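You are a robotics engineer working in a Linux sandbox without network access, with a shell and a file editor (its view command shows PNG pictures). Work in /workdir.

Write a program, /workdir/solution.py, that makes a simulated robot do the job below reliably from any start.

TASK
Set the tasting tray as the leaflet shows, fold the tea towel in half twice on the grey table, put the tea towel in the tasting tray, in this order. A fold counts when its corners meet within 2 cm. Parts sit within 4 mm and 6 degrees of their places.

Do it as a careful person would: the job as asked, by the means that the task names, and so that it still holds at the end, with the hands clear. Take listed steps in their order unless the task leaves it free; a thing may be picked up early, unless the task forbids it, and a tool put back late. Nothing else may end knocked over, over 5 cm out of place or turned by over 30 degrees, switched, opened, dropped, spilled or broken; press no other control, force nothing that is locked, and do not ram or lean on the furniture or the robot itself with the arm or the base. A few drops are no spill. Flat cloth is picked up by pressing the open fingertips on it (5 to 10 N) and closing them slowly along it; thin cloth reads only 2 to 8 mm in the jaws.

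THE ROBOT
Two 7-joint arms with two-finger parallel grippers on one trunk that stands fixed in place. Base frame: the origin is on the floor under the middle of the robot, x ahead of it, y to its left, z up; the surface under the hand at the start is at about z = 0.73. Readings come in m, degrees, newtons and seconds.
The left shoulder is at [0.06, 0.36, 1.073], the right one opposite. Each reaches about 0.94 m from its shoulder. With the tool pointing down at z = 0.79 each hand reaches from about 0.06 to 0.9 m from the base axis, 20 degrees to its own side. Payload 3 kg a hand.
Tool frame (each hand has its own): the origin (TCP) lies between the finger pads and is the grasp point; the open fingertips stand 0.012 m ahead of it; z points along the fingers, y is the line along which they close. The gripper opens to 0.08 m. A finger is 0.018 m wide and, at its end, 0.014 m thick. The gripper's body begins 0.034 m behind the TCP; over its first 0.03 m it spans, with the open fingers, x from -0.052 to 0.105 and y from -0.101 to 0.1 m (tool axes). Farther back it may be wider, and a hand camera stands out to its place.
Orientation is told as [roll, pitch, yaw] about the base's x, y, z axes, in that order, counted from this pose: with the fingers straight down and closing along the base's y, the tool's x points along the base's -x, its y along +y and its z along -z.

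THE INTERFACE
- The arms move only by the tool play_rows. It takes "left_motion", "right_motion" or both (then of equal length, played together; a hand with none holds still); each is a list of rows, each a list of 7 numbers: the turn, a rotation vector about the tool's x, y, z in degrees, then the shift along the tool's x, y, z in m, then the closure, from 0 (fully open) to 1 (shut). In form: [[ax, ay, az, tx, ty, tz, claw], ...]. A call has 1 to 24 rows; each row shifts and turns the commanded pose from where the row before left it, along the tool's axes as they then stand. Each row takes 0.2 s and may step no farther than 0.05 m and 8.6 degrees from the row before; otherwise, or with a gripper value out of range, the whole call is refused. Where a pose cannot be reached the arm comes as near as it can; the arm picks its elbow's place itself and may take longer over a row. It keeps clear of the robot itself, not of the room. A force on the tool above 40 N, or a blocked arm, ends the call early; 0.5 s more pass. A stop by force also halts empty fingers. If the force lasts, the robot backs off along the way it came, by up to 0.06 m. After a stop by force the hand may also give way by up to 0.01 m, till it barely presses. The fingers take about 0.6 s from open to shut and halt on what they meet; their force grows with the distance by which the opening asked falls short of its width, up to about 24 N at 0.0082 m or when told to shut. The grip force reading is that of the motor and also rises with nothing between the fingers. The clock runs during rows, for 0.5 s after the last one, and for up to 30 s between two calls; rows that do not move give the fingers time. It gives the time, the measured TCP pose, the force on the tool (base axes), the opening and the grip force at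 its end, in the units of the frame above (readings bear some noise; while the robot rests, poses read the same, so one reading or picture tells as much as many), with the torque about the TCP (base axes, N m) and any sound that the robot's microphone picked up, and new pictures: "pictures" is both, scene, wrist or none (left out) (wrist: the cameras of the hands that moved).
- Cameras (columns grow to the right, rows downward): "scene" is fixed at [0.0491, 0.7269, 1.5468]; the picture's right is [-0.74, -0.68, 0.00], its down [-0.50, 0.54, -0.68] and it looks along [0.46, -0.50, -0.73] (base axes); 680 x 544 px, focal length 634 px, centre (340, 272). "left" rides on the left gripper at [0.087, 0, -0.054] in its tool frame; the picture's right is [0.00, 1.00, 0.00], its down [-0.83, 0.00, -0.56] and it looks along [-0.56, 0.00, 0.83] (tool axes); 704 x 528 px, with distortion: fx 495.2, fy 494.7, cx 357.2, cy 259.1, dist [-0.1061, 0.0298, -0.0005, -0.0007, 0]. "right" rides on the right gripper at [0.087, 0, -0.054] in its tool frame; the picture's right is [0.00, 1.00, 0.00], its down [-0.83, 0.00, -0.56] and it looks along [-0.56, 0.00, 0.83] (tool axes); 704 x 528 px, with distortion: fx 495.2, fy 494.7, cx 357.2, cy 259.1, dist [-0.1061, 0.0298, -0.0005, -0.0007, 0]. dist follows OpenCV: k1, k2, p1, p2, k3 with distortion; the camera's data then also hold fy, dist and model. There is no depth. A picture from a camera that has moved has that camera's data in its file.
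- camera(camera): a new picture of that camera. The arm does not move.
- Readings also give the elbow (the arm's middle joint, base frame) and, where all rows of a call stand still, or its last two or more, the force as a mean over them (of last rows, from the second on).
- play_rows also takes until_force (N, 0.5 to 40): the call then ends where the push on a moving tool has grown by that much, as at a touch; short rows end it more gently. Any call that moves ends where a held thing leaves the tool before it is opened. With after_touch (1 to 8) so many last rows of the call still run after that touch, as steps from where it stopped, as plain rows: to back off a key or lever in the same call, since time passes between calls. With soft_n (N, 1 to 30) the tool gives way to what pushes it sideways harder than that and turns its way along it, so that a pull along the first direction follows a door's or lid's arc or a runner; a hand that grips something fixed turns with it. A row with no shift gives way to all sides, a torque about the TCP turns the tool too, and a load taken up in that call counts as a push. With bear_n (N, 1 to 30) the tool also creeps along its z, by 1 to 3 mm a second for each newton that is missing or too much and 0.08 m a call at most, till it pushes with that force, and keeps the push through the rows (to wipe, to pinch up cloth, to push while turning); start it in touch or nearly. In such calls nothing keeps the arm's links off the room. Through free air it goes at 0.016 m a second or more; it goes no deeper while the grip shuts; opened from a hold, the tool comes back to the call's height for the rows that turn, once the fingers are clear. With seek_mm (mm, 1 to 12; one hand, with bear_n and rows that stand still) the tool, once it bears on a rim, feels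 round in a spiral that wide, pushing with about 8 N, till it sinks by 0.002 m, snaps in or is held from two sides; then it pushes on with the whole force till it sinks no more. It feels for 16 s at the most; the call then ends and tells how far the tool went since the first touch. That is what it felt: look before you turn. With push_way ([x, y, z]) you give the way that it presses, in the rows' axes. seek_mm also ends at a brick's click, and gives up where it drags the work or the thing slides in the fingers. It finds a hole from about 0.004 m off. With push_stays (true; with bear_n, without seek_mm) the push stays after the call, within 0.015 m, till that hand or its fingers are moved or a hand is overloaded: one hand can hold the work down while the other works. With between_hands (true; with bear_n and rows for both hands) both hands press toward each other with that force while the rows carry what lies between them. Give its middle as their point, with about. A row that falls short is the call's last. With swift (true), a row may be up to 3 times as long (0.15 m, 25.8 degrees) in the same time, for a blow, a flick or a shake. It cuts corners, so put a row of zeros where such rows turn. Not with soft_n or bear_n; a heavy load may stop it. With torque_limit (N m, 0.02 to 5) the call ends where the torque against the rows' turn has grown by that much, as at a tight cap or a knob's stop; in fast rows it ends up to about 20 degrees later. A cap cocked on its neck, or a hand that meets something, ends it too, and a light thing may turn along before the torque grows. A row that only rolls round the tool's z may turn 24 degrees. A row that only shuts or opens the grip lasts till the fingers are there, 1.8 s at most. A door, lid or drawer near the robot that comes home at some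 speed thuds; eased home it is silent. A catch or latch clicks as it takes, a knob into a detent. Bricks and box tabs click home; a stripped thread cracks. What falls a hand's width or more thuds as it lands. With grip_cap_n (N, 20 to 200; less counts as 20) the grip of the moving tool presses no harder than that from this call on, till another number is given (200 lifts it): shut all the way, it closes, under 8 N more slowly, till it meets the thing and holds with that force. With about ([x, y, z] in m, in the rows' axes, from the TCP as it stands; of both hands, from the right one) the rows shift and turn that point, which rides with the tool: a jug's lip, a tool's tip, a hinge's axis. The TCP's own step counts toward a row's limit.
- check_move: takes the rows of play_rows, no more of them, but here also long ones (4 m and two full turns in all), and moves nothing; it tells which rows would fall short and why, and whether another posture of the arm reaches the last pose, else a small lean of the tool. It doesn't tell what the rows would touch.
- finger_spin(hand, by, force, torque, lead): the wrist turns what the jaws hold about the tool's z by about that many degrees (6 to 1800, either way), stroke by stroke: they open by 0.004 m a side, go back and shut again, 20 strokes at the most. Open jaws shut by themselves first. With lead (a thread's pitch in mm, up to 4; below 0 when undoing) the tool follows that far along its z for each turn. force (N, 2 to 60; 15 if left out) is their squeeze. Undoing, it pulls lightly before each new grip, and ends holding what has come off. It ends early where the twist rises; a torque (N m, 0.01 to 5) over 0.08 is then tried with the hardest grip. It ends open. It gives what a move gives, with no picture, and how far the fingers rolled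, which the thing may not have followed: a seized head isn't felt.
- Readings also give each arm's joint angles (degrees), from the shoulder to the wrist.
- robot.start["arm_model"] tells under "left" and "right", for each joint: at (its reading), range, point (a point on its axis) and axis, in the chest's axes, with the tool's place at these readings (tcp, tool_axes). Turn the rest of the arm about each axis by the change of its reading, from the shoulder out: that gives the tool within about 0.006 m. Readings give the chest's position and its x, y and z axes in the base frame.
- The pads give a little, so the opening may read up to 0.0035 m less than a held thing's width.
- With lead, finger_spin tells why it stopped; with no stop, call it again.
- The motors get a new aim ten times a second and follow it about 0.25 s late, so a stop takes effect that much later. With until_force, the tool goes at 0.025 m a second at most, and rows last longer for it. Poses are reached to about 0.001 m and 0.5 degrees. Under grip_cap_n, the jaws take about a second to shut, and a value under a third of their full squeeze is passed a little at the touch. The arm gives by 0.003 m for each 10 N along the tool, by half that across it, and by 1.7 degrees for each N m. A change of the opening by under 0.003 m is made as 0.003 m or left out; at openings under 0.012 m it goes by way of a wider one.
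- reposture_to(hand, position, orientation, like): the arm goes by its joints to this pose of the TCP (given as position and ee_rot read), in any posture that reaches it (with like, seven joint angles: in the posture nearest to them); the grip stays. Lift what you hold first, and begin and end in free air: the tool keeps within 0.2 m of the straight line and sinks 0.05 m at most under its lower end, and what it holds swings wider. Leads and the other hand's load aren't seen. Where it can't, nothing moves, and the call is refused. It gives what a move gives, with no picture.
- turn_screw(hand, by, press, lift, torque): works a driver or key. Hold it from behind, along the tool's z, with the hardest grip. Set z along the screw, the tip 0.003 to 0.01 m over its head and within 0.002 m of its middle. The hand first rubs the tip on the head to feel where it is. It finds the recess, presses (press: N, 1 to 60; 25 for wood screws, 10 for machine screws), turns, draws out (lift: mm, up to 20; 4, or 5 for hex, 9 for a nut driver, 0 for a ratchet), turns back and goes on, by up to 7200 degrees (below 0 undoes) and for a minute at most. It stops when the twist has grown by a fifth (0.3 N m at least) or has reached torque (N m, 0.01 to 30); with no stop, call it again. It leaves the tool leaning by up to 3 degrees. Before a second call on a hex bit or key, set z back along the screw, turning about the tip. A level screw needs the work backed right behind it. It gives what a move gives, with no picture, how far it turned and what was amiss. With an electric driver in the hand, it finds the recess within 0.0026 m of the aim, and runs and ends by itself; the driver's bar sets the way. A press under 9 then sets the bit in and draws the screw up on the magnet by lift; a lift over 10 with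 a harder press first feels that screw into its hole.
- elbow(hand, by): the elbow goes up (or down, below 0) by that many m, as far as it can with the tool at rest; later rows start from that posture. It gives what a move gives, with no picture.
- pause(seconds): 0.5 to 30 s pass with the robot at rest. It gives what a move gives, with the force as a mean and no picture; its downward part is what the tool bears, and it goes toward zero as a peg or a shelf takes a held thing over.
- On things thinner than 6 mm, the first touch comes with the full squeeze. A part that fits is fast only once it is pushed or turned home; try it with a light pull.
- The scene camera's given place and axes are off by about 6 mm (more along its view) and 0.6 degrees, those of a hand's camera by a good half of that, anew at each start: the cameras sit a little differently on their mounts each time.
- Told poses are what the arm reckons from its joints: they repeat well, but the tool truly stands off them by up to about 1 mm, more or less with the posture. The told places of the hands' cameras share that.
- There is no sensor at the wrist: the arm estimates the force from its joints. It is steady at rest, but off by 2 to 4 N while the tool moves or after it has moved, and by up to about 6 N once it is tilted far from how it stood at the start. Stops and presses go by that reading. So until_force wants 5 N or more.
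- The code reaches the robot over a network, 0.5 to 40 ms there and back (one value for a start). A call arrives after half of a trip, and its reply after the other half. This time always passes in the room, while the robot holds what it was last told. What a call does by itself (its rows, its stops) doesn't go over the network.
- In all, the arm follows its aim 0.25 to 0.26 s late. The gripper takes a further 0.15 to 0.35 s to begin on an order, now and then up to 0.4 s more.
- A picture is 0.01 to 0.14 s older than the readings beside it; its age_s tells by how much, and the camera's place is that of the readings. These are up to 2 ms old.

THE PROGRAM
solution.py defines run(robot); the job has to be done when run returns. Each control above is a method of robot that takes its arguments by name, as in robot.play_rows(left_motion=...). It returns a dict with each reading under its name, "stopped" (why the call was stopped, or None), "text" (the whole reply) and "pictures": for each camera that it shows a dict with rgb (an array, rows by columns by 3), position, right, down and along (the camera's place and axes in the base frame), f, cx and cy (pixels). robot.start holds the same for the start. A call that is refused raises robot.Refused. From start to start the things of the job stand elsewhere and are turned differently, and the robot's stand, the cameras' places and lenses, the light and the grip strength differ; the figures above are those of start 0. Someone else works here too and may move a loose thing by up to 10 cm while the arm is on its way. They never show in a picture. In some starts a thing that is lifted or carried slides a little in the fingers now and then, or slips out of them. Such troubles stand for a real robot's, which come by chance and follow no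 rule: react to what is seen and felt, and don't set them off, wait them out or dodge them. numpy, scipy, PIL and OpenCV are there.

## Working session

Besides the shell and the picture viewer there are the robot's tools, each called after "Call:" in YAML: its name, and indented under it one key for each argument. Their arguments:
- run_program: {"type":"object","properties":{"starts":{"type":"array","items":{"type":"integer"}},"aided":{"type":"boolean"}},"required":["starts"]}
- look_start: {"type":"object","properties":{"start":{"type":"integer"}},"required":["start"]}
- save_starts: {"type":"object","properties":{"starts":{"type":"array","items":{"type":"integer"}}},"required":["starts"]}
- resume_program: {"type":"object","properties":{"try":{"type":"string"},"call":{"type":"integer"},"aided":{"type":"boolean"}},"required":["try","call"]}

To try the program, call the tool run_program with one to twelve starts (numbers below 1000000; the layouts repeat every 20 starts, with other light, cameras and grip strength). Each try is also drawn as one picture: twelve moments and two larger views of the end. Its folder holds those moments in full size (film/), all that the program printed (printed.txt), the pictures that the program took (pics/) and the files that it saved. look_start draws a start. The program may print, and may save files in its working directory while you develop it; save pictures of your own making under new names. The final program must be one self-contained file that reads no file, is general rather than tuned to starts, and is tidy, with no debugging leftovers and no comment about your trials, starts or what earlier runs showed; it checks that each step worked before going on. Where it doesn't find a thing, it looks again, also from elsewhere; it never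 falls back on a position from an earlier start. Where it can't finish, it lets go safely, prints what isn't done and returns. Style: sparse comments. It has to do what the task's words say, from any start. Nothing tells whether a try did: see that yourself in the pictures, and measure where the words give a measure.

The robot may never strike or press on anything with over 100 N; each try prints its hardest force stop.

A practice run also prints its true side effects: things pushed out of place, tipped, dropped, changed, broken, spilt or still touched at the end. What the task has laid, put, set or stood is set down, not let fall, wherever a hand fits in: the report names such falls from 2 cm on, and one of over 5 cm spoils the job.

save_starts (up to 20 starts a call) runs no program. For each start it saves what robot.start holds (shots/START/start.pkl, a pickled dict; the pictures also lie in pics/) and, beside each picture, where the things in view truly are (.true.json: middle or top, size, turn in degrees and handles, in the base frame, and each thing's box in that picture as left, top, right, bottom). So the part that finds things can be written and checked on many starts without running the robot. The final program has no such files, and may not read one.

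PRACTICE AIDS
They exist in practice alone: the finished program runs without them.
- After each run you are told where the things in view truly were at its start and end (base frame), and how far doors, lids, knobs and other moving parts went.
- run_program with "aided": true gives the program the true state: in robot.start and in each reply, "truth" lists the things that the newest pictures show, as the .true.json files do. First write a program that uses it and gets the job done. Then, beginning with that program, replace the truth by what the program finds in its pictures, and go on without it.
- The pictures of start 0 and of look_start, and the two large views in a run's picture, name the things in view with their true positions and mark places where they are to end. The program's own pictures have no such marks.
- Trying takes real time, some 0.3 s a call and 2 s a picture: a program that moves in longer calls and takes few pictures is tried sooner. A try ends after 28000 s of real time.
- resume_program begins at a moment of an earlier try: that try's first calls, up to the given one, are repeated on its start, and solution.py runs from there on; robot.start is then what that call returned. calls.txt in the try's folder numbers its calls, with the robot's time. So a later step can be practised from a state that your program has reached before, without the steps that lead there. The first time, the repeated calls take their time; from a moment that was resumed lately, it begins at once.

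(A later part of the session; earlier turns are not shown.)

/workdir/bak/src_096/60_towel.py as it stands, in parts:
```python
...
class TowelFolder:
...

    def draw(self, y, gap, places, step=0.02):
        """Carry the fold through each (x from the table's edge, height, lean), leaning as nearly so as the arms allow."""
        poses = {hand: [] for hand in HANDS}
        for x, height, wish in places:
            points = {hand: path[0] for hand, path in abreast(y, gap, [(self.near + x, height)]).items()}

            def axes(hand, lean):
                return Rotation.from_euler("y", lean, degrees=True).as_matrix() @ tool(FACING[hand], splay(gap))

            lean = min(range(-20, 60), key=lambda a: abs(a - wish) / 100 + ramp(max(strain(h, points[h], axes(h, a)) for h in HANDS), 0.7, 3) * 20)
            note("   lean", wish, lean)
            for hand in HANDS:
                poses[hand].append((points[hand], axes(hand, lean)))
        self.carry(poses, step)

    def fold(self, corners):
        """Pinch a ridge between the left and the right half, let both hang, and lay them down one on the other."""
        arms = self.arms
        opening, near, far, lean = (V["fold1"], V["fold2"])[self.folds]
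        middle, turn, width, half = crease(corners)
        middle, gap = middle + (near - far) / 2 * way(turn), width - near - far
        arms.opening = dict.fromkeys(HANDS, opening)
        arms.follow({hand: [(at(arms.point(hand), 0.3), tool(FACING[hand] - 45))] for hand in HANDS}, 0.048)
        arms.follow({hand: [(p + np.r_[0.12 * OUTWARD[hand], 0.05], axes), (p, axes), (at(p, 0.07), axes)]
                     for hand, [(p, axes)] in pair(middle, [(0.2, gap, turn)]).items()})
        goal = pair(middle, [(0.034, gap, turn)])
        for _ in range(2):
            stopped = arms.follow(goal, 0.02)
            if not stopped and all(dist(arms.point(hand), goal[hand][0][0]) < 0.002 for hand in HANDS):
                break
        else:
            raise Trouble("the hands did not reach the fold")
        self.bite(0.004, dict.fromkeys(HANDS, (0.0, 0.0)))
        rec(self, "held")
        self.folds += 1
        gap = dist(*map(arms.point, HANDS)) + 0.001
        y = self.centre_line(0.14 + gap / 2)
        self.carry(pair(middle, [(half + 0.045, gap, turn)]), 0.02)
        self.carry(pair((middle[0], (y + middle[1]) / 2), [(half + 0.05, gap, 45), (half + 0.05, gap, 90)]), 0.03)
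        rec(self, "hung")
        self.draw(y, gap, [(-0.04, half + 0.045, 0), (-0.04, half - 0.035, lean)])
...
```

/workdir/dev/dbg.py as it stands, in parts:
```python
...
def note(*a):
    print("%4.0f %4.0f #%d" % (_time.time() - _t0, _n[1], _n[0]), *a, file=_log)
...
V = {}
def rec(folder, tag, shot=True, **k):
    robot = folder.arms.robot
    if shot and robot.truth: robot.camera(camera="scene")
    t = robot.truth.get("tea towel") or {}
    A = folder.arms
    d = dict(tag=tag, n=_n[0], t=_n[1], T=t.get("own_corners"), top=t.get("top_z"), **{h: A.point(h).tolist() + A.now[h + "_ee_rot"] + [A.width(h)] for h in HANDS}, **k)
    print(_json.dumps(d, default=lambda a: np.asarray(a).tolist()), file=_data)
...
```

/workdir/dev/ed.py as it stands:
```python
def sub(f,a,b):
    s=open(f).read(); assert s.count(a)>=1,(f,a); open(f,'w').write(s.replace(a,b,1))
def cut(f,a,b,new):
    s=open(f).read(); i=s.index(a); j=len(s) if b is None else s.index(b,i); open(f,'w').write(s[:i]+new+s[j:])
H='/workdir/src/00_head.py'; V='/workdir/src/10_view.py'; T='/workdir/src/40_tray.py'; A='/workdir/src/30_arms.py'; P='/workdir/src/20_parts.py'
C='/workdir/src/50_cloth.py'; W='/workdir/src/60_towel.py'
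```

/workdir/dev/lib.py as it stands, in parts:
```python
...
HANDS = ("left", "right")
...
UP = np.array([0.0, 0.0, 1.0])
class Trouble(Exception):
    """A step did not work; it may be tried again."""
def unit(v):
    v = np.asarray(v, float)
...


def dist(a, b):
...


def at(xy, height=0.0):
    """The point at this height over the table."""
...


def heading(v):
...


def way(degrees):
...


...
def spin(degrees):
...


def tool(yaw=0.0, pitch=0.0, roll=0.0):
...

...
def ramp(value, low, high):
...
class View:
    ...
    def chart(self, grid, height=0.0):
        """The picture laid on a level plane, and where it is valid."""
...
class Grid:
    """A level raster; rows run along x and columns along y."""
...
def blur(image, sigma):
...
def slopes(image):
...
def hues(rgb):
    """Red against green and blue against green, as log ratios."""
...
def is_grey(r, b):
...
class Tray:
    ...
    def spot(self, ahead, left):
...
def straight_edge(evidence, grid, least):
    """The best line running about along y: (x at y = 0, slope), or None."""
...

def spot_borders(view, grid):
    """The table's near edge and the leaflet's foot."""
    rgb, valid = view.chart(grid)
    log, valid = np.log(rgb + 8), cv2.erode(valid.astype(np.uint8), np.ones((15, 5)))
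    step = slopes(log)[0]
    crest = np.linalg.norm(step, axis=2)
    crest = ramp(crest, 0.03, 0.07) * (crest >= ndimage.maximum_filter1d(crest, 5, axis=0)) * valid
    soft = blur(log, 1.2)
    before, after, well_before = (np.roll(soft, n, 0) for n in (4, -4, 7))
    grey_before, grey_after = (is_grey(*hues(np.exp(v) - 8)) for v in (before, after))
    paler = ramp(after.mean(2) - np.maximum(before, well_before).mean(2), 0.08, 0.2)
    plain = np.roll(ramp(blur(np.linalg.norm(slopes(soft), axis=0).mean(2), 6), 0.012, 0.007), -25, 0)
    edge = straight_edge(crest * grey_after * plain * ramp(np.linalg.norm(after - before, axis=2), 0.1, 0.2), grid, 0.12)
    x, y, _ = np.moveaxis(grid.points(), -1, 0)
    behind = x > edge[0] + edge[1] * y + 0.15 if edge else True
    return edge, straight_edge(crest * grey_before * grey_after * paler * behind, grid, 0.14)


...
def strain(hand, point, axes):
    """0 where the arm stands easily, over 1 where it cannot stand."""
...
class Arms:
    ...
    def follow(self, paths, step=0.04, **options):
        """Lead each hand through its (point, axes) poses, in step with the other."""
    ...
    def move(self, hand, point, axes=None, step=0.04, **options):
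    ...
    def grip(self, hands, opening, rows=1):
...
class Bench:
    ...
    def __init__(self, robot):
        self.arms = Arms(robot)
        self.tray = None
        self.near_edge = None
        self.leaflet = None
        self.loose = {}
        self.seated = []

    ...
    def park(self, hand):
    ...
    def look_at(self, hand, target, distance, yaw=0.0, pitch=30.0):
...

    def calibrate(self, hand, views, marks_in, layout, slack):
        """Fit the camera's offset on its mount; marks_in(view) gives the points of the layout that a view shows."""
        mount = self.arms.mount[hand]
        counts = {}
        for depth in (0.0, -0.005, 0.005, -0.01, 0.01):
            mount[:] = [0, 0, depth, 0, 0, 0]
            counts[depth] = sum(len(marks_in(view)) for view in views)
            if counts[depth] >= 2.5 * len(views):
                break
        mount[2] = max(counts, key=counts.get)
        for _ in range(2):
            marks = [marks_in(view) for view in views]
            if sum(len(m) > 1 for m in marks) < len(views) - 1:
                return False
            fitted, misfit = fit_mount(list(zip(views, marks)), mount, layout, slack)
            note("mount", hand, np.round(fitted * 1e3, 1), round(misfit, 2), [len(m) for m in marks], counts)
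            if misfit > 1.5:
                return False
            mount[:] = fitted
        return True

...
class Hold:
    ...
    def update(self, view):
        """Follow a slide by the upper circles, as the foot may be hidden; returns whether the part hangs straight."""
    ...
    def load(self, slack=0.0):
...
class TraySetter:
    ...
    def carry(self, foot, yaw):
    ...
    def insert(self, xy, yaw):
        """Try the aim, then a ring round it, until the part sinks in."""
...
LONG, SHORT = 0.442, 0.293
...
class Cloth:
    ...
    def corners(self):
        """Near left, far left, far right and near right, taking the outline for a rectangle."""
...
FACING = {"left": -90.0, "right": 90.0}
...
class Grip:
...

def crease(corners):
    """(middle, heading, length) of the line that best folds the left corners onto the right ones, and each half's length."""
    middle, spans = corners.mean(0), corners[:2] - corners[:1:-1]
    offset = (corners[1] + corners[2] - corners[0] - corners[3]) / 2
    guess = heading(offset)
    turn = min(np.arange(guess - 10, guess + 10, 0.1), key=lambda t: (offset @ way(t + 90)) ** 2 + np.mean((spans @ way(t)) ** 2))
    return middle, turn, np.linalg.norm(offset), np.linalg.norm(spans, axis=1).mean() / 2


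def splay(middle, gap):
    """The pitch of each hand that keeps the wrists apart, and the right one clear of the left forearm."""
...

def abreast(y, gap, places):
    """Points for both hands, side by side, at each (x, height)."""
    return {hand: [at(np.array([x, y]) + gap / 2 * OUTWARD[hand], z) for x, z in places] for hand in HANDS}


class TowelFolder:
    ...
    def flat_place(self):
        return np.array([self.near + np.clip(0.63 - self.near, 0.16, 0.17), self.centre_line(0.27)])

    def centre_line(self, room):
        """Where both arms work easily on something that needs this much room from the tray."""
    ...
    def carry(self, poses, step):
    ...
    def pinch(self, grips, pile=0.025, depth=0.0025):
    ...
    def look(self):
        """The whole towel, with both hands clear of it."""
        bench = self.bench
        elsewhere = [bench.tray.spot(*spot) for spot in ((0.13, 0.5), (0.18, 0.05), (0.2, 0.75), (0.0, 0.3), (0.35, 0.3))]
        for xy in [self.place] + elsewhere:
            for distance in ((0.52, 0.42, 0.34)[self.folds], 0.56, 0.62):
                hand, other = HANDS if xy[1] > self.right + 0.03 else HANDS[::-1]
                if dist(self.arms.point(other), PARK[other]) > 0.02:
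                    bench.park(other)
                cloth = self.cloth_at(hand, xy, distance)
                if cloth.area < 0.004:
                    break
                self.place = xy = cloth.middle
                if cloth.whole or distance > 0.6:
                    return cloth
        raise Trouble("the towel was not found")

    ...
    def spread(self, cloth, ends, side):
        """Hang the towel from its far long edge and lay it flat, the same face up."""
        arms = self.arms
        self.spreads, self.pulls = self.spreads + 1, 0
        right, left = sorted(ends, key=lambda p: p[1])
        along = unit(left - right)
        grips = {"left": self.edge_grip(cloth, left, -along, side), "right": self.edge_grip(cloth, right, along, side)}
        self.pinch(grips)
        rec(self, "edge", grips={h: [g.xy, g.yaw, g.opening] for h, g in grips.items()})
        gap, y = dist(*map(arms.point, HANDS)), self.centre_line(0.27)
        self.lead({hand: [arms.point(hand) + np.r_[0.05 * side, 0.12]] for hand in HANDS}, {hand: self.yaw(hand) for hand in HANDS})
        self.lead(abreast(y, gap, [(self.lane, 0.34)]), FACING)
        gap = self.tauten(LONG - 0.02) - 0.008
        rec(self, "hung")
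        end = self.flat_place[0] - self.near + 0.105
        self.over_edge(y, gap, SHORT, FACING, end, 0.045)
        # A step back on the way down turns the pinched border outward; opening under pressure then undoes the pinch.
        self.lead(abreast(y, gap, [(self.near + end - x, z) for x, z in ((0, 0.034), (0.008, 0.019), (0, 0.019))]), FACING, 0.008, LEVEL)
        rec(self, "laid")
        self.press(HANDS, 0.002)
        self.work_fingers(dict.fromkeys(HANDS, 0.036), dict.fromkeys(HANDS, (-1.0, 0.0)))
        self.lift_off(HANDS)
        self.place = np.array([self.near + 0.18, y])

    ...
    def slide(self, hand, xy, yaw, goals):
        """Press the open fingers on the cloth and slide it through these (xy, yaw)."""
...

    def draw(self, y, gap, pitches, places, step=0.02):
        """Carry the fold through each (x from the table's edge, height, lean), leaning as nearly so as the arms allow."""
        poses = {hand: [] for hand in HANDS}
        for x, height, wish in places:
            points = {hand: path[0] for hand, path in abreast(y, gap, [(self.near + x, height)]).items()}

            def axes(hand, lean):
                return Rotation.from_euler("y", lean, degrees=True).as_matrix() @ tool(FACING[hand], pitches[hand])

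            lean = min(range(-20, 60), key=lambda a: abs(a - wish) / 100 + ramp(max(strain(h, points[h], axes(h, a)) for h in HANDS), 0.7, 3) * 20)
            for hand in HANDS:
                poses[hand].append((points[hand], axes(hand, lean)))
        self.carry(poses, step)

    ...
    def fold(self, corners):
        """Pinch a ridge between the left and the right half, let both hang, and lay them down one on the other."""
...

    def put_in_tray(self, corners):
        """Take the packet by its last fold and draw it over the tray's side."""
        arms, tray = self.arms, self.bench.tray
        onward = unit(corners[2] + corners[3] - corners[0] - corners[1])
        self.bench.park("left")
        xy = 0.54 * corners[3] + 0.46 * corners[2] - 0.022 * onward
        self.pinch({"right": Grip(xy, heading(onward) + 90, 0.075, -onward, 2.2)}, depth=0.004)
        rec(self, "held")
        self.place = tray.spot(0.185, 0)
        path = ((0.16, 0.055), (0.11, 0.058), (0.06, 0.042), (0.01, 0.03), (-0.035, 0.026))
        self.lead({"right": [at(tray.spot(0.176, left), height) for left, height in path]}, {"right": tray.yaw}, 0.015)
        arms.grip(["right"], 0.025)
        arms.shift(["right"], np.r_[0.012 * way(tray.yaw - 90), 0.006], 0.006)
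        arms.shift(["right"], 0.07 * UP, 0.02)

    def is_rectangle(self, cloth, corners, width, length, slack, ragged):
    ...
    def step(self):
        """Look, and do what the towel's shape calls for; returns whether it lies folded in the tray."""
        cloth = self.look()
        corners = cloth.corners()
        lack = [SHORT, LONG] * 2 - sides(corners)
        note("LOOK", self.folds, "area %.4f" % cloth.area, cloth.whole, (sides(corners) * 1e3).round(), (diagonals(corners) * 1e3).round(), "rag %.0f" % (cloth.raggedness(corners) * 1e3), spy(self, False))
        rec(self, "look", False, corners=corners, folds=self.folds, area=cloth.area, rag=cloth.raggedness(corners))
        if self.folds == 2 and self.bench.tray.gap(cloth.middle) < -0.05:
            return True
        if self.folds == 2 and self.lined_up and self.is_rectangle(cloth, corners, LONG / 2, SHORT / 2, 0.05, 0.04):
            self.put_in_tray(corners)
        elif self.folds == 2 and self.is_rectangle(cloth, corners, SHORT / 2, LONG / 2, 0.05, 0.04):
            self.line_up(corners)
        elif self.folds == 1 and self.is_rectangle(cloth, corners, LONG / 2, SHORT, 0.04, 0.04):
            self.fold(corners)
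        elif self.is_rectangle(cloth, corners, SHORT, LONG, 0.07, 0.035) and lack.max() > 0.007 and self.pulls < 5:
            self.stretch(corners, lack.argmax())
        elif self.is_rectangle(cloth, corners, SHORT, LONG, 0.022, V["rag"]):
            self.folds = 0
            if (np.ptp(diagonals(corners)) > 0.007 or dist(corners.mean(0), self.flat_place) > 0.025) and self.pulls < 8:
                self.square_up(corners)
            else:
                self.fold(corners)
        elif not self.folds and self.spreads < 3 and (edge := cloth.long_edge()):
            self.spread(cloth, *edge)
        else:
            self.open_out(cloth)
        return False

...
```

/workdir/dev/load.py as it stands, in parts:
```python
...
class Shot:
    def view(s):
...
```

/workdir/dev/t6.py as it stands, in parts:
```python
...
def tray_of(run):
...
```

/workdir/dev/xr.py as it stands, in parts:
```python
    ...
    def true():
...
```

```bash
cd /workdir; grep -v "^$" runs/126_start9/log.txt | cut -c1-260; ls runs | tail -22; cat dev/dat.py dev/top.py; python3 dev/mkstates.py
```

```text
   3  524 #4 LOOK area 0.0658 [222. 298. 221. 295.] [369. 371.] rag 7 T[[305,218,3],[306,-73,1],[310,-78,3],[309,216,5]] o0.50 S296/296 [[307.0, 218.0], [529.0, 221.0], [529.0, -77.0], [308.0, -77.0]]
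   8  530 #8    press [(14.5, 3)]
  20  537 #10    slid [ 0.6 -0.7  2. ]
  23  542 #13 LOOK area 0.0638 [223. 289. 220. 292.] [367. 363.] rag 7 T[[324,561,-6],[323,270,1],[326,266,3],[327,560,-4]] o0.51 S295/295 [[324.0, 559.0], [546.0, 555.0], [545.0, 266.0], [325.0, 267.0]]
  23  542 #13 depth 0.012261728260834354 -0.02838051047207557
  29  546 #16 [0.4081 0.5448 0.7366] [-74.9, 0.1, -0.1] [-74.6, 54.3, 25.8, 114.5, 22.5, 78.1, -64.5]
  65  561 #31 LOOK area 0.0331 [223. 149. 220. 149.] [268. 266.] rag 3 T[[328,268,6],[323,269,1],[326,266,4],[335,262,3]] o0.26 S14/14 [[320.0, 412.0], [543.0, 415.0], [544.0, 266.0], [324.0, 264.0]]
113_start9
114_start9
115_start9
116_start9
117_start9
118_start9
119_start9
120_start9
121_start9
122_start9
123_start9
124_start9
125_start11
125_start14
125_start16
125_start17
125_start3
125_start5
126_start9
127_start13
128_start9
129_start9
import json,sys,numpy as np
def rows(run): return [json.loads(l) for l in open(f'/workdir/runs/{run}/data.txt')]
mm=lambda a: str((np.array(a)*1e3).round().astype(int).tolist()).replace(' ','')
if __name__=='__main__':
    for d in rows(sys.argv[1]):
        if len(sys.argv)>2 and not int(sys.argv[2])<=d['n']<=int(sys.argv[3]): continue
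        hs=[mm(np.array(d[h][:3])-[0,0,.73])+' w%.1f'%(d[h][6]*1e3) for h in ('left','right') if d[h][2]<.9]
        if d['tag']=='seen': print(d['n'],'seen',mm(d['guess']),d['seen'] and mm(d['seen']))
        elif d['tag']!='flat': print(d['n'],d['tag'],mm(np.array(d['T'])-[0,0,.73]),*hs)
import sys; sys.path.insert(0,'/workdir/dev')
from t6 import *
import json
# top.py half scale cols run@n,n : rectified hand picture at or before call n, with true corners
half,scale,cols=float(sys.argv[1]),float(sys.argv[2]),int(sys.argv[3]); out=[];names=[]
for a in sys.argv[4:]:
    run,ks=a.split('@'); S,log=load(run); D={r['n']:r for r in map(json.loads,open(f'/workdir/runs/{run}/data.txt'))}
    for k in map(int,ks.split(',')):
        T=np.array(D[k]['T']); v=S[max(c for c in S if c<=k and S[c].hand in HANDS)].view()
        cl=Cloth(v,Grid.around(T.mean(0)[:2],.42,.001),tray_of(run))
        g=Grid.around(cl.middle,half,.001/scale); rgb,ok=v.chart(g,.003); im=np.ascontiguousarray((rgb*ok[...,None]).astype(np.uint8)[...,::-1])
        for i,p in enumerate(T):
            q=tuple(int(round(x)) for x in g.index(p[:2])[::-1]); cv2.circle(im,q,2,(0,0,255),-1); cv2.putText(im,str(i),(q[0]+4,q[1]+4+3*i),0,.4,(0,255,255))
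        out.append(im); names.append(f'{run}@{k}')
mont(out,'/workdir/view/a.png',cols,1,names)
```

```bash
cd /workdir; cp -r src bak/src_129; cat > /tmp/e.py <<'E'
import sys; sys.path.insert(0,'dev')
from ed import *
cut(P,'def spot_borders(view, grid):',None,'''def border_marks(rgb, valid):
    """Going down the rows: where a plain grey top begins, and where something paler stands on it."""
    log, valid = np.log(rgb + 8), cv2.erode(valid.astype(np.uint8), np.ones((15, 5)))
    crest = np.linalg.norm(slopes(log)[0], axis=2)
    crest = ramp(crest, 0.03, 0.07) * (crest >= ndimage.maximum_filter1d(crest, 5, axis=0)) * valid
    soft = blur(log, 1.2)
    before, after, well_before = (np.roll(soft, n, 0) for n in (4, -4, 7))
    grey_before, grey_after = (is_grey(*hues(np.exp(v) - 8)) for v in (before, after))
    paler = ramp(after.mean(2) - np.maximum(before, well_before).mean(2), 0.08, 0.2)
    plain = np.roll(ramp(blur(np.linalg.norm(slopes(soft), axis=0).mean(2), 6), 0.012, 0.007), -25, 0)
    differs = ramp(np.linalg.norm(after - before, axis=2), 0.1, 0.2)
    return crest * grey_after * plain * differs, crest * grey_before * grey_after * paler


def spot_borders(view, grid):
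    """The table's near edge and the leaflet's foot."""
    top, paler = border_marks(*view.chart(grid))
    edge = straight_edge(top, grid, 0.12)
    x, y, _ = np.moveaxis(grid.points(), -1, 0)
    behind = x > edge[0] + edge[1] * y + 0.15 if edge else True
    return edge, straight_edge(paler * behind, grid, 0.14)


def spot_table_end(view, grid):
    """The table's left end: (y at x = 0, slope), or None."""
    high = grid.xy(np.array(grid.shape) - 1)
    top, _ = border_marks(*(np.ascontiguousarray(np.rot90(image)) for image in view.chart(grid)))
    edge = straight_edge(top, Grid((-high[1], grid.low[0]), (-grid.low[1], high[0]), grid.cell), 0.12)
    return edge and (-edge[0], -edge[1])
''')
sub(A,"        self.leaflet = None\n","        self.left_end = None\n        self.leaflet = None\n")
sub(A,"    def calibrate(self, hand,",'''    def find_table_end(self, x):
        for left, distance in ((0.8, 0.4), (0.7, 0.5), (0.95, 0.5), (0.55, 0.5)):
            xy = np.array([x, self.tray.row[1] + left])
            self.left_end = spot_table_end(self.look_at("left", at(xy), distance), Grid(xy - [0.16, 0.25], xy + [0.2, 0.25], 0.001))
            note("table end", self.left_end, self.tray.row[1] + .845)
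            if self.left_end:
                return
        raise Trouble("the table's end was not found")

    def calibrate(self, hand,''')
cut(W,'def crease(corners):','def abreast','''def crease(corners):
    """(middle, heading, length) of the line that best folds the far corners onto the near ones."""
    spans = corners[1:3] - corners[::3]
    offset = (corners[0] + corners[1] - corners[2] - corners[3]) / 2
    turns = heading(offset) + np.arange(-10, 10, 0.1)
    turn = min(turns, key=lambda t: (offset @ way(t + 90)) ** 2 + np.mean((spans @ way(t)) ** 2))
    return corners.mean(0), turn, np.linalg.norm(offset)


''')
sub(W,"self.centre_line(0.27)])","self.centre_line(0.35)])")
sub(W,"gap, y = dist(*map(arms.point, HANDS)), self.centre_line(0.27)","gap, y = dist(*map(arms.point, HANDS)), self.flat_place[1]")
cut(W,'    def draw(self, y, gap','    def put_in_tray','''    def draw(self, y, gap, places, step=0.02):
        """Carry the fold through each (x from the table's edge, height, lean), leaning as nearly so as the arms allow."""
        poses = {hand: [] for hand in HANDS}
        for x, height, wish in places:
            points = {hand: path[0] for hand, path in abreast(y, gap, [(self.near + x, height)]).items()}

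            def axes(hand, lean):
                return Rotation.from_euler("y", lean, degrees=True).as_matrix() @ tool(FACING[hand])

            def cost(lean):
                return abs(lean - wish) / 100 + 20 * ramp(max(strain(h, points[h], axes(h, lean)) for h in HANDS), 0.7, 3)

            lean = min(range(-20, 60), key=cost)
            for hand in HANDS:
                poses[hand].append((points[hand], axes(hand, lean)))
        self.carry(poses, step)

    def fold_lengthwise(self, corners):
        """Pinch a ridge between the near and the far half, let both hang, and lay them down one on the other."""
        arms, half = self.arms, SHORT / 2
        opening, inset, lean, off = V["fold1"]
        middle, turn, length = crease(corners)
        middle = middle + off * way(turn - 90)
        self.pinch({hand: Grip(middle - (length / 2 - inset) * way(yaw), yaw, opening)
                    for hand, yaw in (("left", turn - 180), ("right", turn))}, 0.02, 0.004)
        rec(self, "held")
        self.folds = 1
        gap, y = dist(*map(arms.point, HANDS)) + 0.001, self.centre_line(V["y1"])
        self.draw(middle[1], gap, [(middle[0] - self.near, half + 0.045, 0)])
        rec(self, "hung")
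        self.draw(y, gap, [(-0.04, half + 0.045, 0), (-0.04, half - 0.035, lean)], 0.03)
        self.draw(y, gap, [(0.03, half * 0.58, lean), (half * 0.62, 0.08, lean), (half - 0.015, 0.08, lean)])
        self.draw(y, gap, [(half + 0.025, 0.06, 0.8 * lean), (half + 0.045, 0.04, 0.58 * lean)], 0.01)
        rec(self, "laid")
        self.place = np.array([self.near + 0.045 + half / 2, y])
        arms.grip(HANDS, 0.03)
        arms.shift(HANDS, np.array([0.025, 0, 0]), 0.005)
        arms.shift(HANDS, 0.05 * UP, 0.02)

    def overhang(self, corners):
        """How far the strip's left end stands out over the table's."""
        middle = corners[:2].mean(0)
        return middle[1] - np.polyval(self.bench.left_end[::-1], middle[0])

    def push_out(self, corners):
        """Slide the strip by its left end until that stands out over the table's."""
        along = unit(corners[0] + corners[1] - corners[2] - corners[3])
        xy, shift = corners[:2].mean(0) - 0.06 * along, along * (0.035 - self.overhang(corners))
        self.slide("left", xy, heading(along) - 180, [(xy + shift, heading(along) - 180)])
        self.place = corners.mean(0) + shift

    def fold_across(self, corners):
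        """Take the strip's overhanging end flat between the fingers and turn it over onto the other end."""
        arms = self.arms
        along = unit(corners[0] + corners[1] - corners[2] - corners[3])
        edge = corners[0] + V["inset"] * unit(corners[1] - corners[0])
        start = edge - (self.overhang(corners) - 0.015) * along
        end = edge + corners[3] - corners[0] + (dist(start, edge) + V["short"]) * along

        def pose(share, height, roll):
            return at(start + share * (end - start), height), spin(heading(along) - 90) @ tool(0, 0, roll)

        arms.opening["left"] = 0.06
        arms.follow({"left": [pose(-0.15, 0.2, -40), pose(-0.17, 0.02, -75)]})
        if arms.move("left", *pose(0, 0.007, -75), 0.02):
            raise Trouble("the hand did not reach the strip's end")
        arms.grip(["left"], 0.012)
        arms.grip(["left"], 0.0)
        rec(self, "clamped", depth=dist(start, edge))
        for leg in V["path"]:
            self.carry({"left": [pose(*stage) for stage in leg]}, 0.018)
            rec(self, "top")
        self.folds, self.lined_up, self.place = 2, False, corners.mean(0) - LONG / 4 * along
        arms.grip(["left"], 0.036)
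        rec(self, "open")
        arms.follow({"left": [pose(1.07, 0.045, 35), pose(1.12, 0.1, 35)]}, 0.008)

    def line_up(self, corners):
        """Slide the packet beside the tray, with its first fold towards the tray."""
        tray, middle = self.bench.tray, corners.mean(0)
        facing = heading(corners[1] + corners[2] - corners[0] - corners[3])
        self.place, self.lined_up = tray.spot(0.175, 0.24), True
        self.bench.park("left")
        self.slide("right", middle, facing + 90, [((middle + self.place) / 2 + [0, 0.02], tray.yaw), (self.place, tray.yaw)])

''')
cut(W,'        if self.folds == 2 and self.lined_up','        elif self.is_rectangle(cloth, corners, SHORT, LONG, 0.07','''        if self.folds == 2 and self.lined_up and self.is_rectangle(cloth, corners, LONG / 2, SHORT / 2, 0.05, 0.04):
            self.put_in_tray(corners)
        elif self.folds == 2 and self.is_rectangle(cloth, corners, SHORT / 2, LONG / 2, 0.05, 0.04):
            self.line_up(corners)
        elif self.folds == 1 and self.is_rectangle(cloth, corners, SHORT / 2, LONG, 0.04, 0.04):
            if not self.bench.left_end:
                self.bench.find_table_end(self.near + 0.2)
            if abs(self.overhang(corners) - 0.036) > 0.012:
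                self.push_out(corners)
            else:
                self.fold_across(corners)
''')
sub(W,"                self.fold(corners)","                self.fold_lengthwise(corners)")
sub(W,"(0.52, 0.42, 0.34)[self.folds]","(0.52, 0.46, 0.34)[self.folds]")
E
python3 /tmp/e.py; cat dev/x1.py; grep -n "LOOK" runs/125_start17/log.txt | cut -c1-200 | head -20
cat > dev/defaults.py <<'E'
V.update(fold1=(.045,.007,55,0), rag=.022, y1=.42, inset=.06, short=.010,
         path=[[(.035,.04,-68),(.15,.105,-48),(.325,.148,-22),(.5,.157,0)],[(.675,.14,22),(.87,.072,42),(1,.04,35)]])
E
```

```text
def run(robot):
    b = restore(robot, RUN)
    f = TowelFolder(b)
    V.update(dict(fold1=(.045,.007,.007,55), fold2=(.08,.007,.016,50), rag=.022), **VV)
    f.place = np.array(PLACE) if PLACE else f.flat_place
    f.folds = FOLDS
    for _ in range(STEPS):
        try:
            if f.step(): return
        except Trouble as t:
            note("TROUBLE", t); f.recover()
    c = f.look(); rec(f, "look", corners=c.corners(), rag=c.raggedness(c.corners()))
    exec(AFTER)
85: 238  241 #213 LOOK 0 area 0.0248 True [301. 103. 261.  45.] [275. 302.] rag 39 T[[522,78,1],[619,44,1],[758,236,1],[691,115,43]] o0.19 S284/284
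98: 467  388 #288 LOOK 0 area 0.0693 True [241. 199. 273. 476.] [413. 384.] rag 47 T[[405,263,-4],[622,132,4],[446,-211,1],[663,-58,6]] o0.54 S476/476
106: 543  440 #318 LOOK 0 area 0.1188 True [223. 443. 294. 442.] [506. 517.] rag 28 T[[676,271,25],[484,279,1],[445,-162,1],[738,-156,3]] o0.90 S504/504
109: 572  470 #331 LOOK 0 area 0.1271 True [288. 445. 292. 438.] [520. 536.] rag 8 T[[723,280,24],[452,279,1],[445,-162,1],[737,-153,3]] o0.97 S523/522
112: 591  493 #344 LOOK 0 area 0.1300 True [295. 447. 295. 440.] [530. 535.] rag 6 T[[735,279,1],[446,277,1],[445,-166,1],[738,-163,3]] o1.00 S531/531
115: 675  542 #367 LOOK 1 area 0.0656 True [221. 299. 220. 292.] [371. 366.] rag 5 T[[464,201,4],[463,-85,3],[459,-90,1],[462,206,1]] o0.52 S296/296
118: 753  587 #390 LOOK 2 area 0.0333 True [147. 221. 148. 228.] [275. 263.] rag 7 T[[486,-50,8],[491,-44,2],[480,-47,3],[480,-54,4]] o0.26 S15/15
121: 783  619 #402 LOOK 2 area 0.0350 True [226. 151. 238. 151.] [280. 273.] rag 12 T[[573,-179,8],[579,-183,2],[576,-172,3],[569,-173,4]] o0.27 S14/14
124: 828  649 #419 LOOK 2 area 0.0299 True [218. 141. 225. 140.] [258. 266.] rag 14 T[[587,-400,15],[593,-388,7],[592,-386,9],[588,-387,10]] o0.24 S16/15
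128: 884  685 #436 LOOK 2 area 0.0207 True [ 85. 135. 190. 164.] [197. 193.] rag 33 T[[581,0,6],[571,-95,17],[530,-128,1],[597,-14,1]] o0.16 S138/138
138:1083  789 #488 LOOK 0 area 0.0454 True [ 12. 376. 251. 526.] [382. 525.] rag 38 T[[449,-203,16],[599,-23,1],[457,306,23],[418,64,9]] o0.36 S509/509
152:1302  938 #562 LOOK 0 area 0.0483 True [ 11. 389. 216. 515.] [395. 513.] rag 40 T[[473,-223,6],[594,-66,1],[470,296,1],[507,59,16]] o0.38 S519/519
164:1442 1037 #614 LOOK 0 area 0.0640 True [ 17. 409. 279. 497.] [423. 491.] rag 42 T[[435,291,1],[595,198,11],[450,-166,11],[674,-39,10]] o0.50 S457/457
```

```bash
cd /workdir; cat dev/defaults.py >> dev/dbg.py; rm dev/defaults.py
python3 - <<'E'
import sys; sys.path.insert(0,'dev')
from ed import *
sub('dev/x1.py','V.update(dict(fold1=(.045,.007,.007,55), fold2=(.08,.007,.016,50), rag=.022), **VV)','V.update(VV)')
sub('dev/x1.py','    f.folds = FOLDS','    f.folds = FOLDS; exec(BEFORE)')
sub('rs',"AFTER='';","AFTER=''; BEFORE='';")
E
./rs 125_start17 7
```

```text
(no output)
```

Call:
resume_program:
  try: "125_start17"
  call: 344
  aided: true

```text
start 17: the program ran to its end; ended at 897 s after 218 calls; force stops 0; side effects: none; picture: runs/130_start17/film.png
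truly, at the start (base frame, m): tasting cup middle [0.728, -0.27, 0.763], turned 113.0 degrees; infuser basket middle [0.469, -0.266, 0.757], turned -10.0 degrees; cup lid middle [0.725, -0.087, 0.743], turned -25.0 degrees; sand timer middle [0.573, -0.185, 0.772], turned -70.0 degrees; leaf caddy middle [0.747, -0.176, 0.753], turned 86.0 degrees; caddy lid middle [0.641, -0.157, 0.742], turned 106.0 degrees; tea towel middle [0.658, 0.12, 0.751], its own corners [[0.522, 0.078, 0.731], [0.619, 0.044, 0.731], [0.758, 0.236, 0.731], [0.691, 0.115, 0.773]], 19% lying open; grey table top [0.73, -0.135, 0.73], turned -90.0 degrees; tasting tray top [0.693, -0.465, 0.736], turned -90.0 degrees; tasting tray middle [0.645, -0.465, 0.744], turned -90.0 degrees
truly, at the end (base frame, m): tasting cup middle [0.508, -0.399, 0.769], turned 113.0 degrees; infuser basket middle [0.508, -0.398, 0.787], turned -10.0 degrees; cup lid middle [0.508, -0.398, 0.821], turned 6.0 degrees; sand timer middle [0.508, -0.472, 0.778], turned -150.0 degrees; leaf caddy middle [0.509, -0.537, 0.759], turned 37.0 degrees; caddy lid middle [0.51, -0.537, 0.787], turned 174.0 degrees; tea towel middle [0.543, 0.06, 0.732], its own corners [[0.479, -0.163, 0.74], [0.478, -0.164, 0.732], [0.475, 0.284, 0.731], [0.48, 0.28, 0.734]], 50% lying open; grey table top [0.73, -0.135, 0.73], turned -90.0 degrees; tasting tray top [0.693, -0.465, 0.736], turned -90.0 degrees; tasting tray middle [0.645, -0.465, 0.744], turned -90.0 degrees
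```

```bash
cd /workdir; cut -c1-220 runs/130_start17/log.txt; python3 dev/dat.py 130_start17
```

```text
 413  494 #4 LOOK 0 area 0.1300 True [294. 449. 295. 439.] [531. 535.] rag 5 T[[735,279,1],[446,277,1],[445,-166,1],[738,-163,3]] o1.00 S531/531
 420  507 #11    press [(13.8, 7), (14.3, 10)]
 431  517 #14   pinched [0.0025, 0.0025]
 460  538 #27 LOOK 1 area 0.0650 True [144. 446. 146. 447.] [466. 472.] rag 7 T[[477,282,1],[483,279,3],[480,-165,4],[476,-163,1]] o0.51 S447/447
 462  540 #29 table end (0.391, 1.86019653227127e-15) 0.3798814014670443
 467  547 #33    press [(14.8, 3)]
 471  551 #34    slid [ 0.8 -0.4  3. ]
 476  556 #37 LOOK 1 area 0.0614 True [144. 423. 145. 425.] [448. 448.] rag 8 T[[476,403,-28],[481,412,-19],[479,-22,4],[475,-20,1]] o0.49 S435/434
 481  563 #41    press [(14.8, 3)]
 483  564 #42    slid [0.2 1.5 2.1]
 488  568 #45 LOOK 1 area 0.0570 True [145. 389. 146. 392.] [419. 415.] rag 5 T[[477,390,-53],[481,399,-48],[480,1,4],[476,3,1]] o0.46 S401/398
 492  576 #49    press [(14.2, 6)]
 500  581 #52   pinched [0.0029]
 537  603 #63   tip left [794. 146.] 111 -12
 543  610 #67    press [(16.2, 5)]
 550  614 #70   pinched [0.0043]
 608  647 #85   tip left [769. 157.] 102 -34
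 615  654 #89    press [(17.0, 6)]
 626  662 #92   pinched [0.0047]
 670  691 #107   tip left [612.  16.] 105 -84
 676  699 #111    press [(14.6, 5)]
 685  707 #114   pinched [0.0032]
 717  724 #123   tip right [717. -69.] 96 -20
 726  731 #127    press [(14.2, 7)]
 732  736 #130   pinched [0.0076]
 745  743 #133   span 0.371 0.397 [0.0032, 0.0029]
 769  766 #144 LOOK 0 area 0.0922 True [255. 438. 199. 397.] [488. 459.] rag 36 T[[406,-117,-21],[572,-172,1],[679,253,1],[465,272,1]] o0.71 S460/460
 769  766 #144    edge [ 571. -169.] [678. 251.] 0.38 0.85 0.87
 769  766 #144    edge [678. 251.] [ 571. -169.] 0.55 0.91 0.87
 778  780 #151    press [(14.1, 3), (13.9, 8)]
 786  786 #153   pinched [0.0025, 0.0]
 790  790 #155 TROUBLE the towel is not in the fingers
 797  803 #164 LOOK 0 area 0.0916 True [245. 436. 179. 406.] [476. 464.] rag 28 T[[407,-114,-28],[568,-170,1],[678,257,1],[466,274,1]] o0.71 S460/459
 797  803 #164    edge [ 566. -166.] [676. 253.] 0.42 0.86 0.89
 797  803 #164    edge [676. 253.] [ 566. -166.] 0.55 0.96 0.89
 807  818 #171    press [(13.9, 4), (13.8, 7)]
 813  823 #174   pinched [0.0025, 0.0022]
 822  828 #178   span 0.406 0.421 [0.0025, 0.0022]
 845  843 #188    press [(14.0, 3), (14.0, 4)]
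 854  854 #194 LOOK 0 area 0.1282 True [297. 440. 290. 443.] [529. 532.] rag 12 T[[445,-168,8],[736,-165,1],[736,275,1],[445,276,3]] o0.98 S530/530
 862  867 #201    press [(14.2, 7), (13.8, 10)]
 873  876 #204   pinched [0.0025, 0.0025]
4 look [[735,279,1],[446,277,1],[445,-166,1],[738,-163,3]]
15 held [[719,281,1],[465,277,1],[465,-168,1],[721,-164,3]] [590,272,30] w2.5 [592,-159,30] w2.5
17 hung [[604,278,48],[591,274,48],[579,-167,47],[591,-166,46]]
21 laid [[476,282,1],[482,279,3],[480,-165,4],[476,-163,1]] [609,276,40] w2.5 [609,-156,40] w2.5
27 look [[477,282,1],[483,279,3],[480,-165,4],[476,-163,1]]
37 look [[476,403,-28],[481,412,-19],[479,-22,4],[475,-20,1]]
45 look [[477,390,-53],[481,399,-48],[480,1,4],[476,3,1]]
56 hang [[334,-97,-21],[338,-74,-12],[302,-153,31],[326,-159,17]]
63 tail [[665,159,1],[683,172,1],[637,159,1],[682,154,1]]
74 hang [[347,-132,232],[326,-111,148],[315,-145,216],[338,-135,251]]
79 tail [[652,281,22],[652,218,1],[631,309,8],[662,296,26]] [707,320,59] w3.2
85 tail [[659,276,12],[652,218,1],[631,308,1],[671,290,16]]
96 hang [[416,-65,17],[339,-113,210],[414,-32,35],[375,-168,-80]]
101 tail [[738,131,1],[676,306,4],[754,164,1],[620,43,1]] [708,320,62] w4.3
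107 tail [[738,131,1],[677,314,3],[754,164,1],[620,43,1]]
118 hang [[381,-137,-115],[406,-118,-56],[391,-151,96],[366,-109,291]]
123 tail [[698,-58,14],[602,0,4],[678,209,15],[706,331,52]] [707,322,62] w3.2
134 diagonal [[570,-157,319],[636,-183,218],[574,232,139],[586,252,342]]
144 look [[406,-117,-21],[572,-172,1],[679,253,1],[465,272,1]]
164 look [[407,-114,-28],[568,-170,1],[678,257,1],[466,274,1]]
175 edge [[407,-114,-28],[546,-163,7],[652,263,4],[466,276,1]] [647,248,31] w2.5 [543,-146,31] w2.2
179 hung [[571,-150,79],[593,-160,314],[590,289,313],[616,273,97]]
185 laid [[445,-168,8],[704,-166,1],[705,276,1],[445,276,3]] [692,262,19] w2.5 [691,-151,19] w2.2
194 look [[445,-168,8],[736,-165,1],[736,275,1],[445,276,3]]
205 held [[462,-168,7],[719,-169,1],[723,279,1],[466,277,3]] [595,270,31] w2.5 [592,-158,30] w2.5
207 hung [[571,-165,45],[585,-166,46],[595,280,45],[590,276,50]]
211 laid [[479,-163,9],[478,-164,2],[475,284,1],[481,280,4]] [609,274,40] w2.5 [609,-155,40] w2.5
218 look [[479,-163,10],[478,-164,2],[475,284,1],[480,280,4]]
```

```bash
cd /workdir; ls runs/130_start17/pics | head -30; sed -n 1,60p dev/t6.py; cat dev/load.py
```

```text
388_left.json
388_left.png
389_left.json
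389_left.png
390_right.json
390_right.png
392_left.json
392_left.png
404_scene.json
404_scene.png
406_scene.json
406_scene.png
410_scene.json
410_scene.png
416_left.json
416_left.png
418_left.json
418_left.png
426_left.json
426_left.png
435_left.json
435_left.png
447_scene.json
447_scene.png
453_left.json
453_left.png
454_scene.json
454_scene.png
465_scene.json
465_scene.png
import sys; sys.path.insert(0,'/workdir/dev')
import lib; lib.note=lambda *a: print(*a) if VERB else None
from load import *
import pickle
VERB=False
exec(open('/workdir/dev/states.py').readline())
def tray_of(run):
    f=f'/workdir/runs/{run}/state.pkl'
    if os.path.exists(f): s=pickle.load(open(f,'rb')); return Tray(np.array(s[0]),s[1])
    k=run.split('_')[1]
    for n,s in STATES.items():
        if n.split('_')[1]==k: return Tray(np.array(s[0]),s[1])
    return Tray(np.array([.3,-.6]),0)
def draw(run,v,half=None,quad=False,height=.003,scale=1):
    c=v.place+v.pose()[1][:,2]*(v.place[2]-TABLE)/-v.pose()[1][2,2]
    g=Grid.around(c,.42,.001); cl=Cloth(v,g,tray_of(run),height)
    rgb,ok=v.chart(g,height); im=np.ascontiguousarray((rgb*ok[...,None]).astype(np.uint8)[...,::-1])
    im=cv2.resize(im,None,fx=scale,fy=scale)
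    px=lambda p: tuple(int(round((x+.5)*scale-.5)) for x in g.index(p)[::-1])
    for p in cl.outline[::3]: cv2.circle(im,px(p),0,(255,0,255),-1)
    for t in cl.tips(): cv2.line(im,px(t.point),px(t.point+.02*t.inward),(0,255,255),1); cv2.putText(im,str(int(t.angle)),px(t.point-.012*t.inward),0,.4,(0,255,255))
    e=cl.long_edge()
    if e: cv2.line(im,px(e[0].point),px(e[1].point),(255,255,0),1)
    if quad:
        q=cl.corners()
        for p in q: cv2.circle(im,px(p),4,(0,0,255),1)
    m=np.array(px(cl.middle)); h=(np.array(half or (.19,.26))*1000*scale).astype(int)
    im=np.pad(im,((600,600),(600,600),(0,0)))[m[1]+600-h[0]:m[1]+600+h[0],m[0]+600-h[1]:m[0]+600+h[1]]
    return cl,np.ascontiguousarray(im)
if __name__=='__main__':
    out=[];names=[]; VERB=True
    for a in sys.argv[1:]:
        run,ks=a.split('@'); S,log=load(run)
        for k in ks.split(','):
            k=[c for c in S if S[c].hand=='left'][0] if k=='L' else int(k)
            cl,im=draw(run,S[k].view(),quad=True); out.append(im); names.append(f'{run}@{k}')
            q=cl.corners(); print(names[-1],'area %.4f'%cl.area,cl.whole,np.array([dist(q[i],q[i-1]) for i in range(4)])*1e3,'rag %.1f'%(cl.raggedness(q)*1e3))
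    mont(out,'/workdir/view/a.png',3,1,names)
import sys,os,re,json,cv2,numpy as np
sys.path.insert(0,'/workdir/dev')
from lib import *
from mont import mont
np.set_printoptions(precision=1,suppress=True,linewidth=220)
def nums(s): return np.array([float(x) for x in s.replace(',',' ').split()])
class Shot:
    def view(s):
        j=json.load(open(s.file[:-4]+'.json')); j['rgb']=cv2.imread(s.file)[...,::-1]
        v=View(j,s.lens,s.w,s.mount); v.tcp=v.hand[:3,3]; v.axes=v.hand[:3,:3]; return v
def load(run):
    d=f'/workdir/runs/{run}'
    fs=[f for f in sorted(os.listdir(d+'/pics'),key=lambda f:int(f.split('_')[0])) if f.endswith('.png') and not f.startswith('000')]
    mount={h:np.zeros(6) for h in HANDS}
    log=open(d+'/log.txt').read().splitlines()
    for l in log:
        m=re.search(r'mount (\w+) \[([^]]*)\]',l)
        if m: mount[m[1]]=nums(m[2])*1e-3
    last={}; out={}
    fs=fs[-sum(' camera {' in l for l in open(d+'/trace.txt')):]
    import pickle
    k=int(run.split('start')[1])
    if os.path.exists(d+'/lens.pkl'): lens=pickle.load(open(d+'/lens.pkl','rb'))
    else:
        class R: start=pickle.load(open(f'/workdir/shots/{k}/start.pkl','rb'))
        lens=Arms(R).lens
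    for l in open(d+'/trace.txt'):
        for m in re.finditer(r'([LR])\[\d+ \[[^]]*\] c[\d.]+\] p\[([^]]*)\] r\[([^]]*)\] f\[[^]]*\] w([\d.]+)',l):
            last['left' if m[1]=='L' else 'right']=(nums(m[2]),nums(m[3]),float(m[4]))
        m=re.match(r"#(\d+) [\d.]+ camera \{'camera': '(\w+)'",l)
        if m:
            s=Shot(); s.file=f'{d}/pics/{fs.pop(0)}'; s.hand=m[2]
            if m[2] in last:
                s.p,s.r,s.w=last[m[2]]; s.mount=mount[m[2]]; s.lens=lens[m[2]]; out[int(m[1])]=s
    return out,log
```

```bash
cd /workdir; python3 - <<'E'
import cv2,numpy as np
ims=[cv2.resize(cv2.imread(f'runs/130_start17/pics/{n}_left.png'),(528,396)) for n in (416,418,426,435)]
cv2.imwrite('view/a.png',np.vstack([np.hstack(ims[:2]),np.hstack(ims[2:])]))
E
```

```text
(no output)
```

View /workdir/view/a.png

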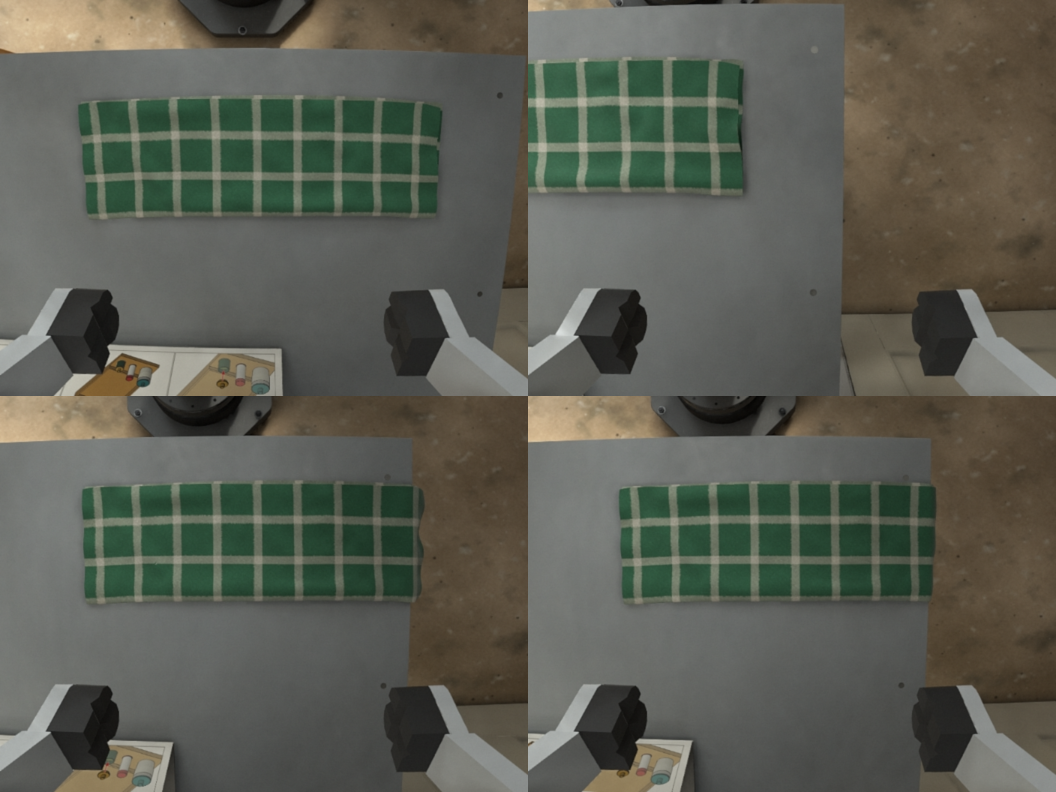

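```bash
cd /workdir; cat > /tmp/t.py <<'E'
import sys; sys.path.insert(0,'/workdir/dev')
from t6 import *
for run in ('126_start9','130_start17'):
    S,log=load(run)
    for k,s in list(S.items())[:7]:
        if s.hand!='left': continue
        v=s.view(); t=tray_of(run); xy=np.array([t.row[0]+.1,t.row[1]+.8])
        print(run,k,spot_table_end(v,Grid(xy - [0.16, 0.25], xy + [0.2, 0.25], 0.001)), t.row[1]+.845)
E
python3 /tmp/t.py; grep -n "" runs/126_start9/trace.txt | sed -n 14,26p | cut -c1-200; python3 - <<'E'
import json,glob
for k in (9,17,3,5,11):
    for f in glob.glob(f'/workdir/shots/{k}/pics/*scene*.true.json')[:1]:
        for t in json.load(open(f)):
            if 'table' in t['name']: print(k,t)
E
```

```text
126_start9 4 None 0.5298024378283526
126_start9 13 (np.float64(0.265), np.float64(1.86019653227127e-15)) 0.5298024378283526
126_start9 16 None 0.5298024378283526
126_start9 19 None 0.5298024378283526
126_start9 23 (np.float64(0.5349999999999999), np.float64(0.006981430430498314)) 0.5298024378283526
14:#14 544.9 play_rows L[12 [ 53.1 367.3 181.2] c0.25] p[0.4099 0.6143 0.7497] r[-75.4   0.   -0.1] f[ 1.5 -2.7 -0.2] w0.0594 g0 {} 
15:#15 546.2 play_rows L[4 [ 1.1 -5.4 70.3] c0.25] p[0.4081 0.5448 0.7366] r[-74.9   0.1  -0.1] f[ 1.1 -2.4 -1.7] w0.0594 g0 {} 
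16:#16 546.2 camera {'camera': 'left'} 
17:#17 547.9 play_rows L[1 [0. 0. 0.] c0.85] p[0.4079 0.5499 0.7349] r[-73.8  -0.3   0.1] f[-0.8  4.1 -7.6] w0.0134 g4 {} 
18:#18 549.0 play_rows L[1 [0. 0. 0.] c1.00] p[0.4078 0.551  0.7358] r[-74.2  -0.1  -0.1] f[-1.2  6.3 -1.4] w0.0025 g42 {} 
19:#19 549.0 camera {'camera': 'left'} 
20:#20 549.0 camera {'camera': 'scene'} 
21:#21 552.6 play_rows L[15 [  -0.9 -195.1   22.7] c1.00] p[0.4087 0.3857 0.8315] r[ 9.5  0.3 -0.2] f[ 2.1  0.6 -1.7] w0.0025 g42 {} 
22:#22 552.6 camera {'camera': 'scene'} 
23:#23 552.6 camera {'camera': 'left'} 
24:#24 555.4 play_rows L[11 [  -0.  -116.1    2.9] c1.00] p[0.4097 0.2878 0.771 ] r[34.9 -0.3  0.3] f[ 1.6  1.3 -0.3] w0.0025 g42 {} 
25:#25 555.4 camera {'camera': 'scene'} 
26:#26 555.4 camera {'camera': 'left'} Traceback (most recent call last):
  File "/tmp/t.py", line 8, in <module>
    print(run,k,spot_table_end(v,Grid(xy - [0.16, 0.25], xy + [0.2, 0.25], 0.001)), t.row[1]+.845)
                ~~~~~~~~~~~~~~^^^^^^^^^^^^^^^^^^^^^^^^^^^^^^^^^^^^^^^^^^^^^^^^^^^^
  File "/workdir/dev/lib.py", line 493, in spot_table_end
    edge = straight_edge(top, Grid((-high[1], grid.low[0]), (-grid.low[1], high[0]), grid.cell), 0.12)
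  File "/workdir/dev/lib.py", line 460, in straight_edge
    votes = np.convolve(np.bincount(bins, weight, 3), np.ones(3), "same")
                        ~~~~~~~~~~~^^^^^^^^^^^^^^^^^
ValueError: 'list' argument must have no negative elements
Traceback (most recent call last):
  File "<stdin>", line 5, in <module>
TypeError: string indices must be integers, not 'str'
```

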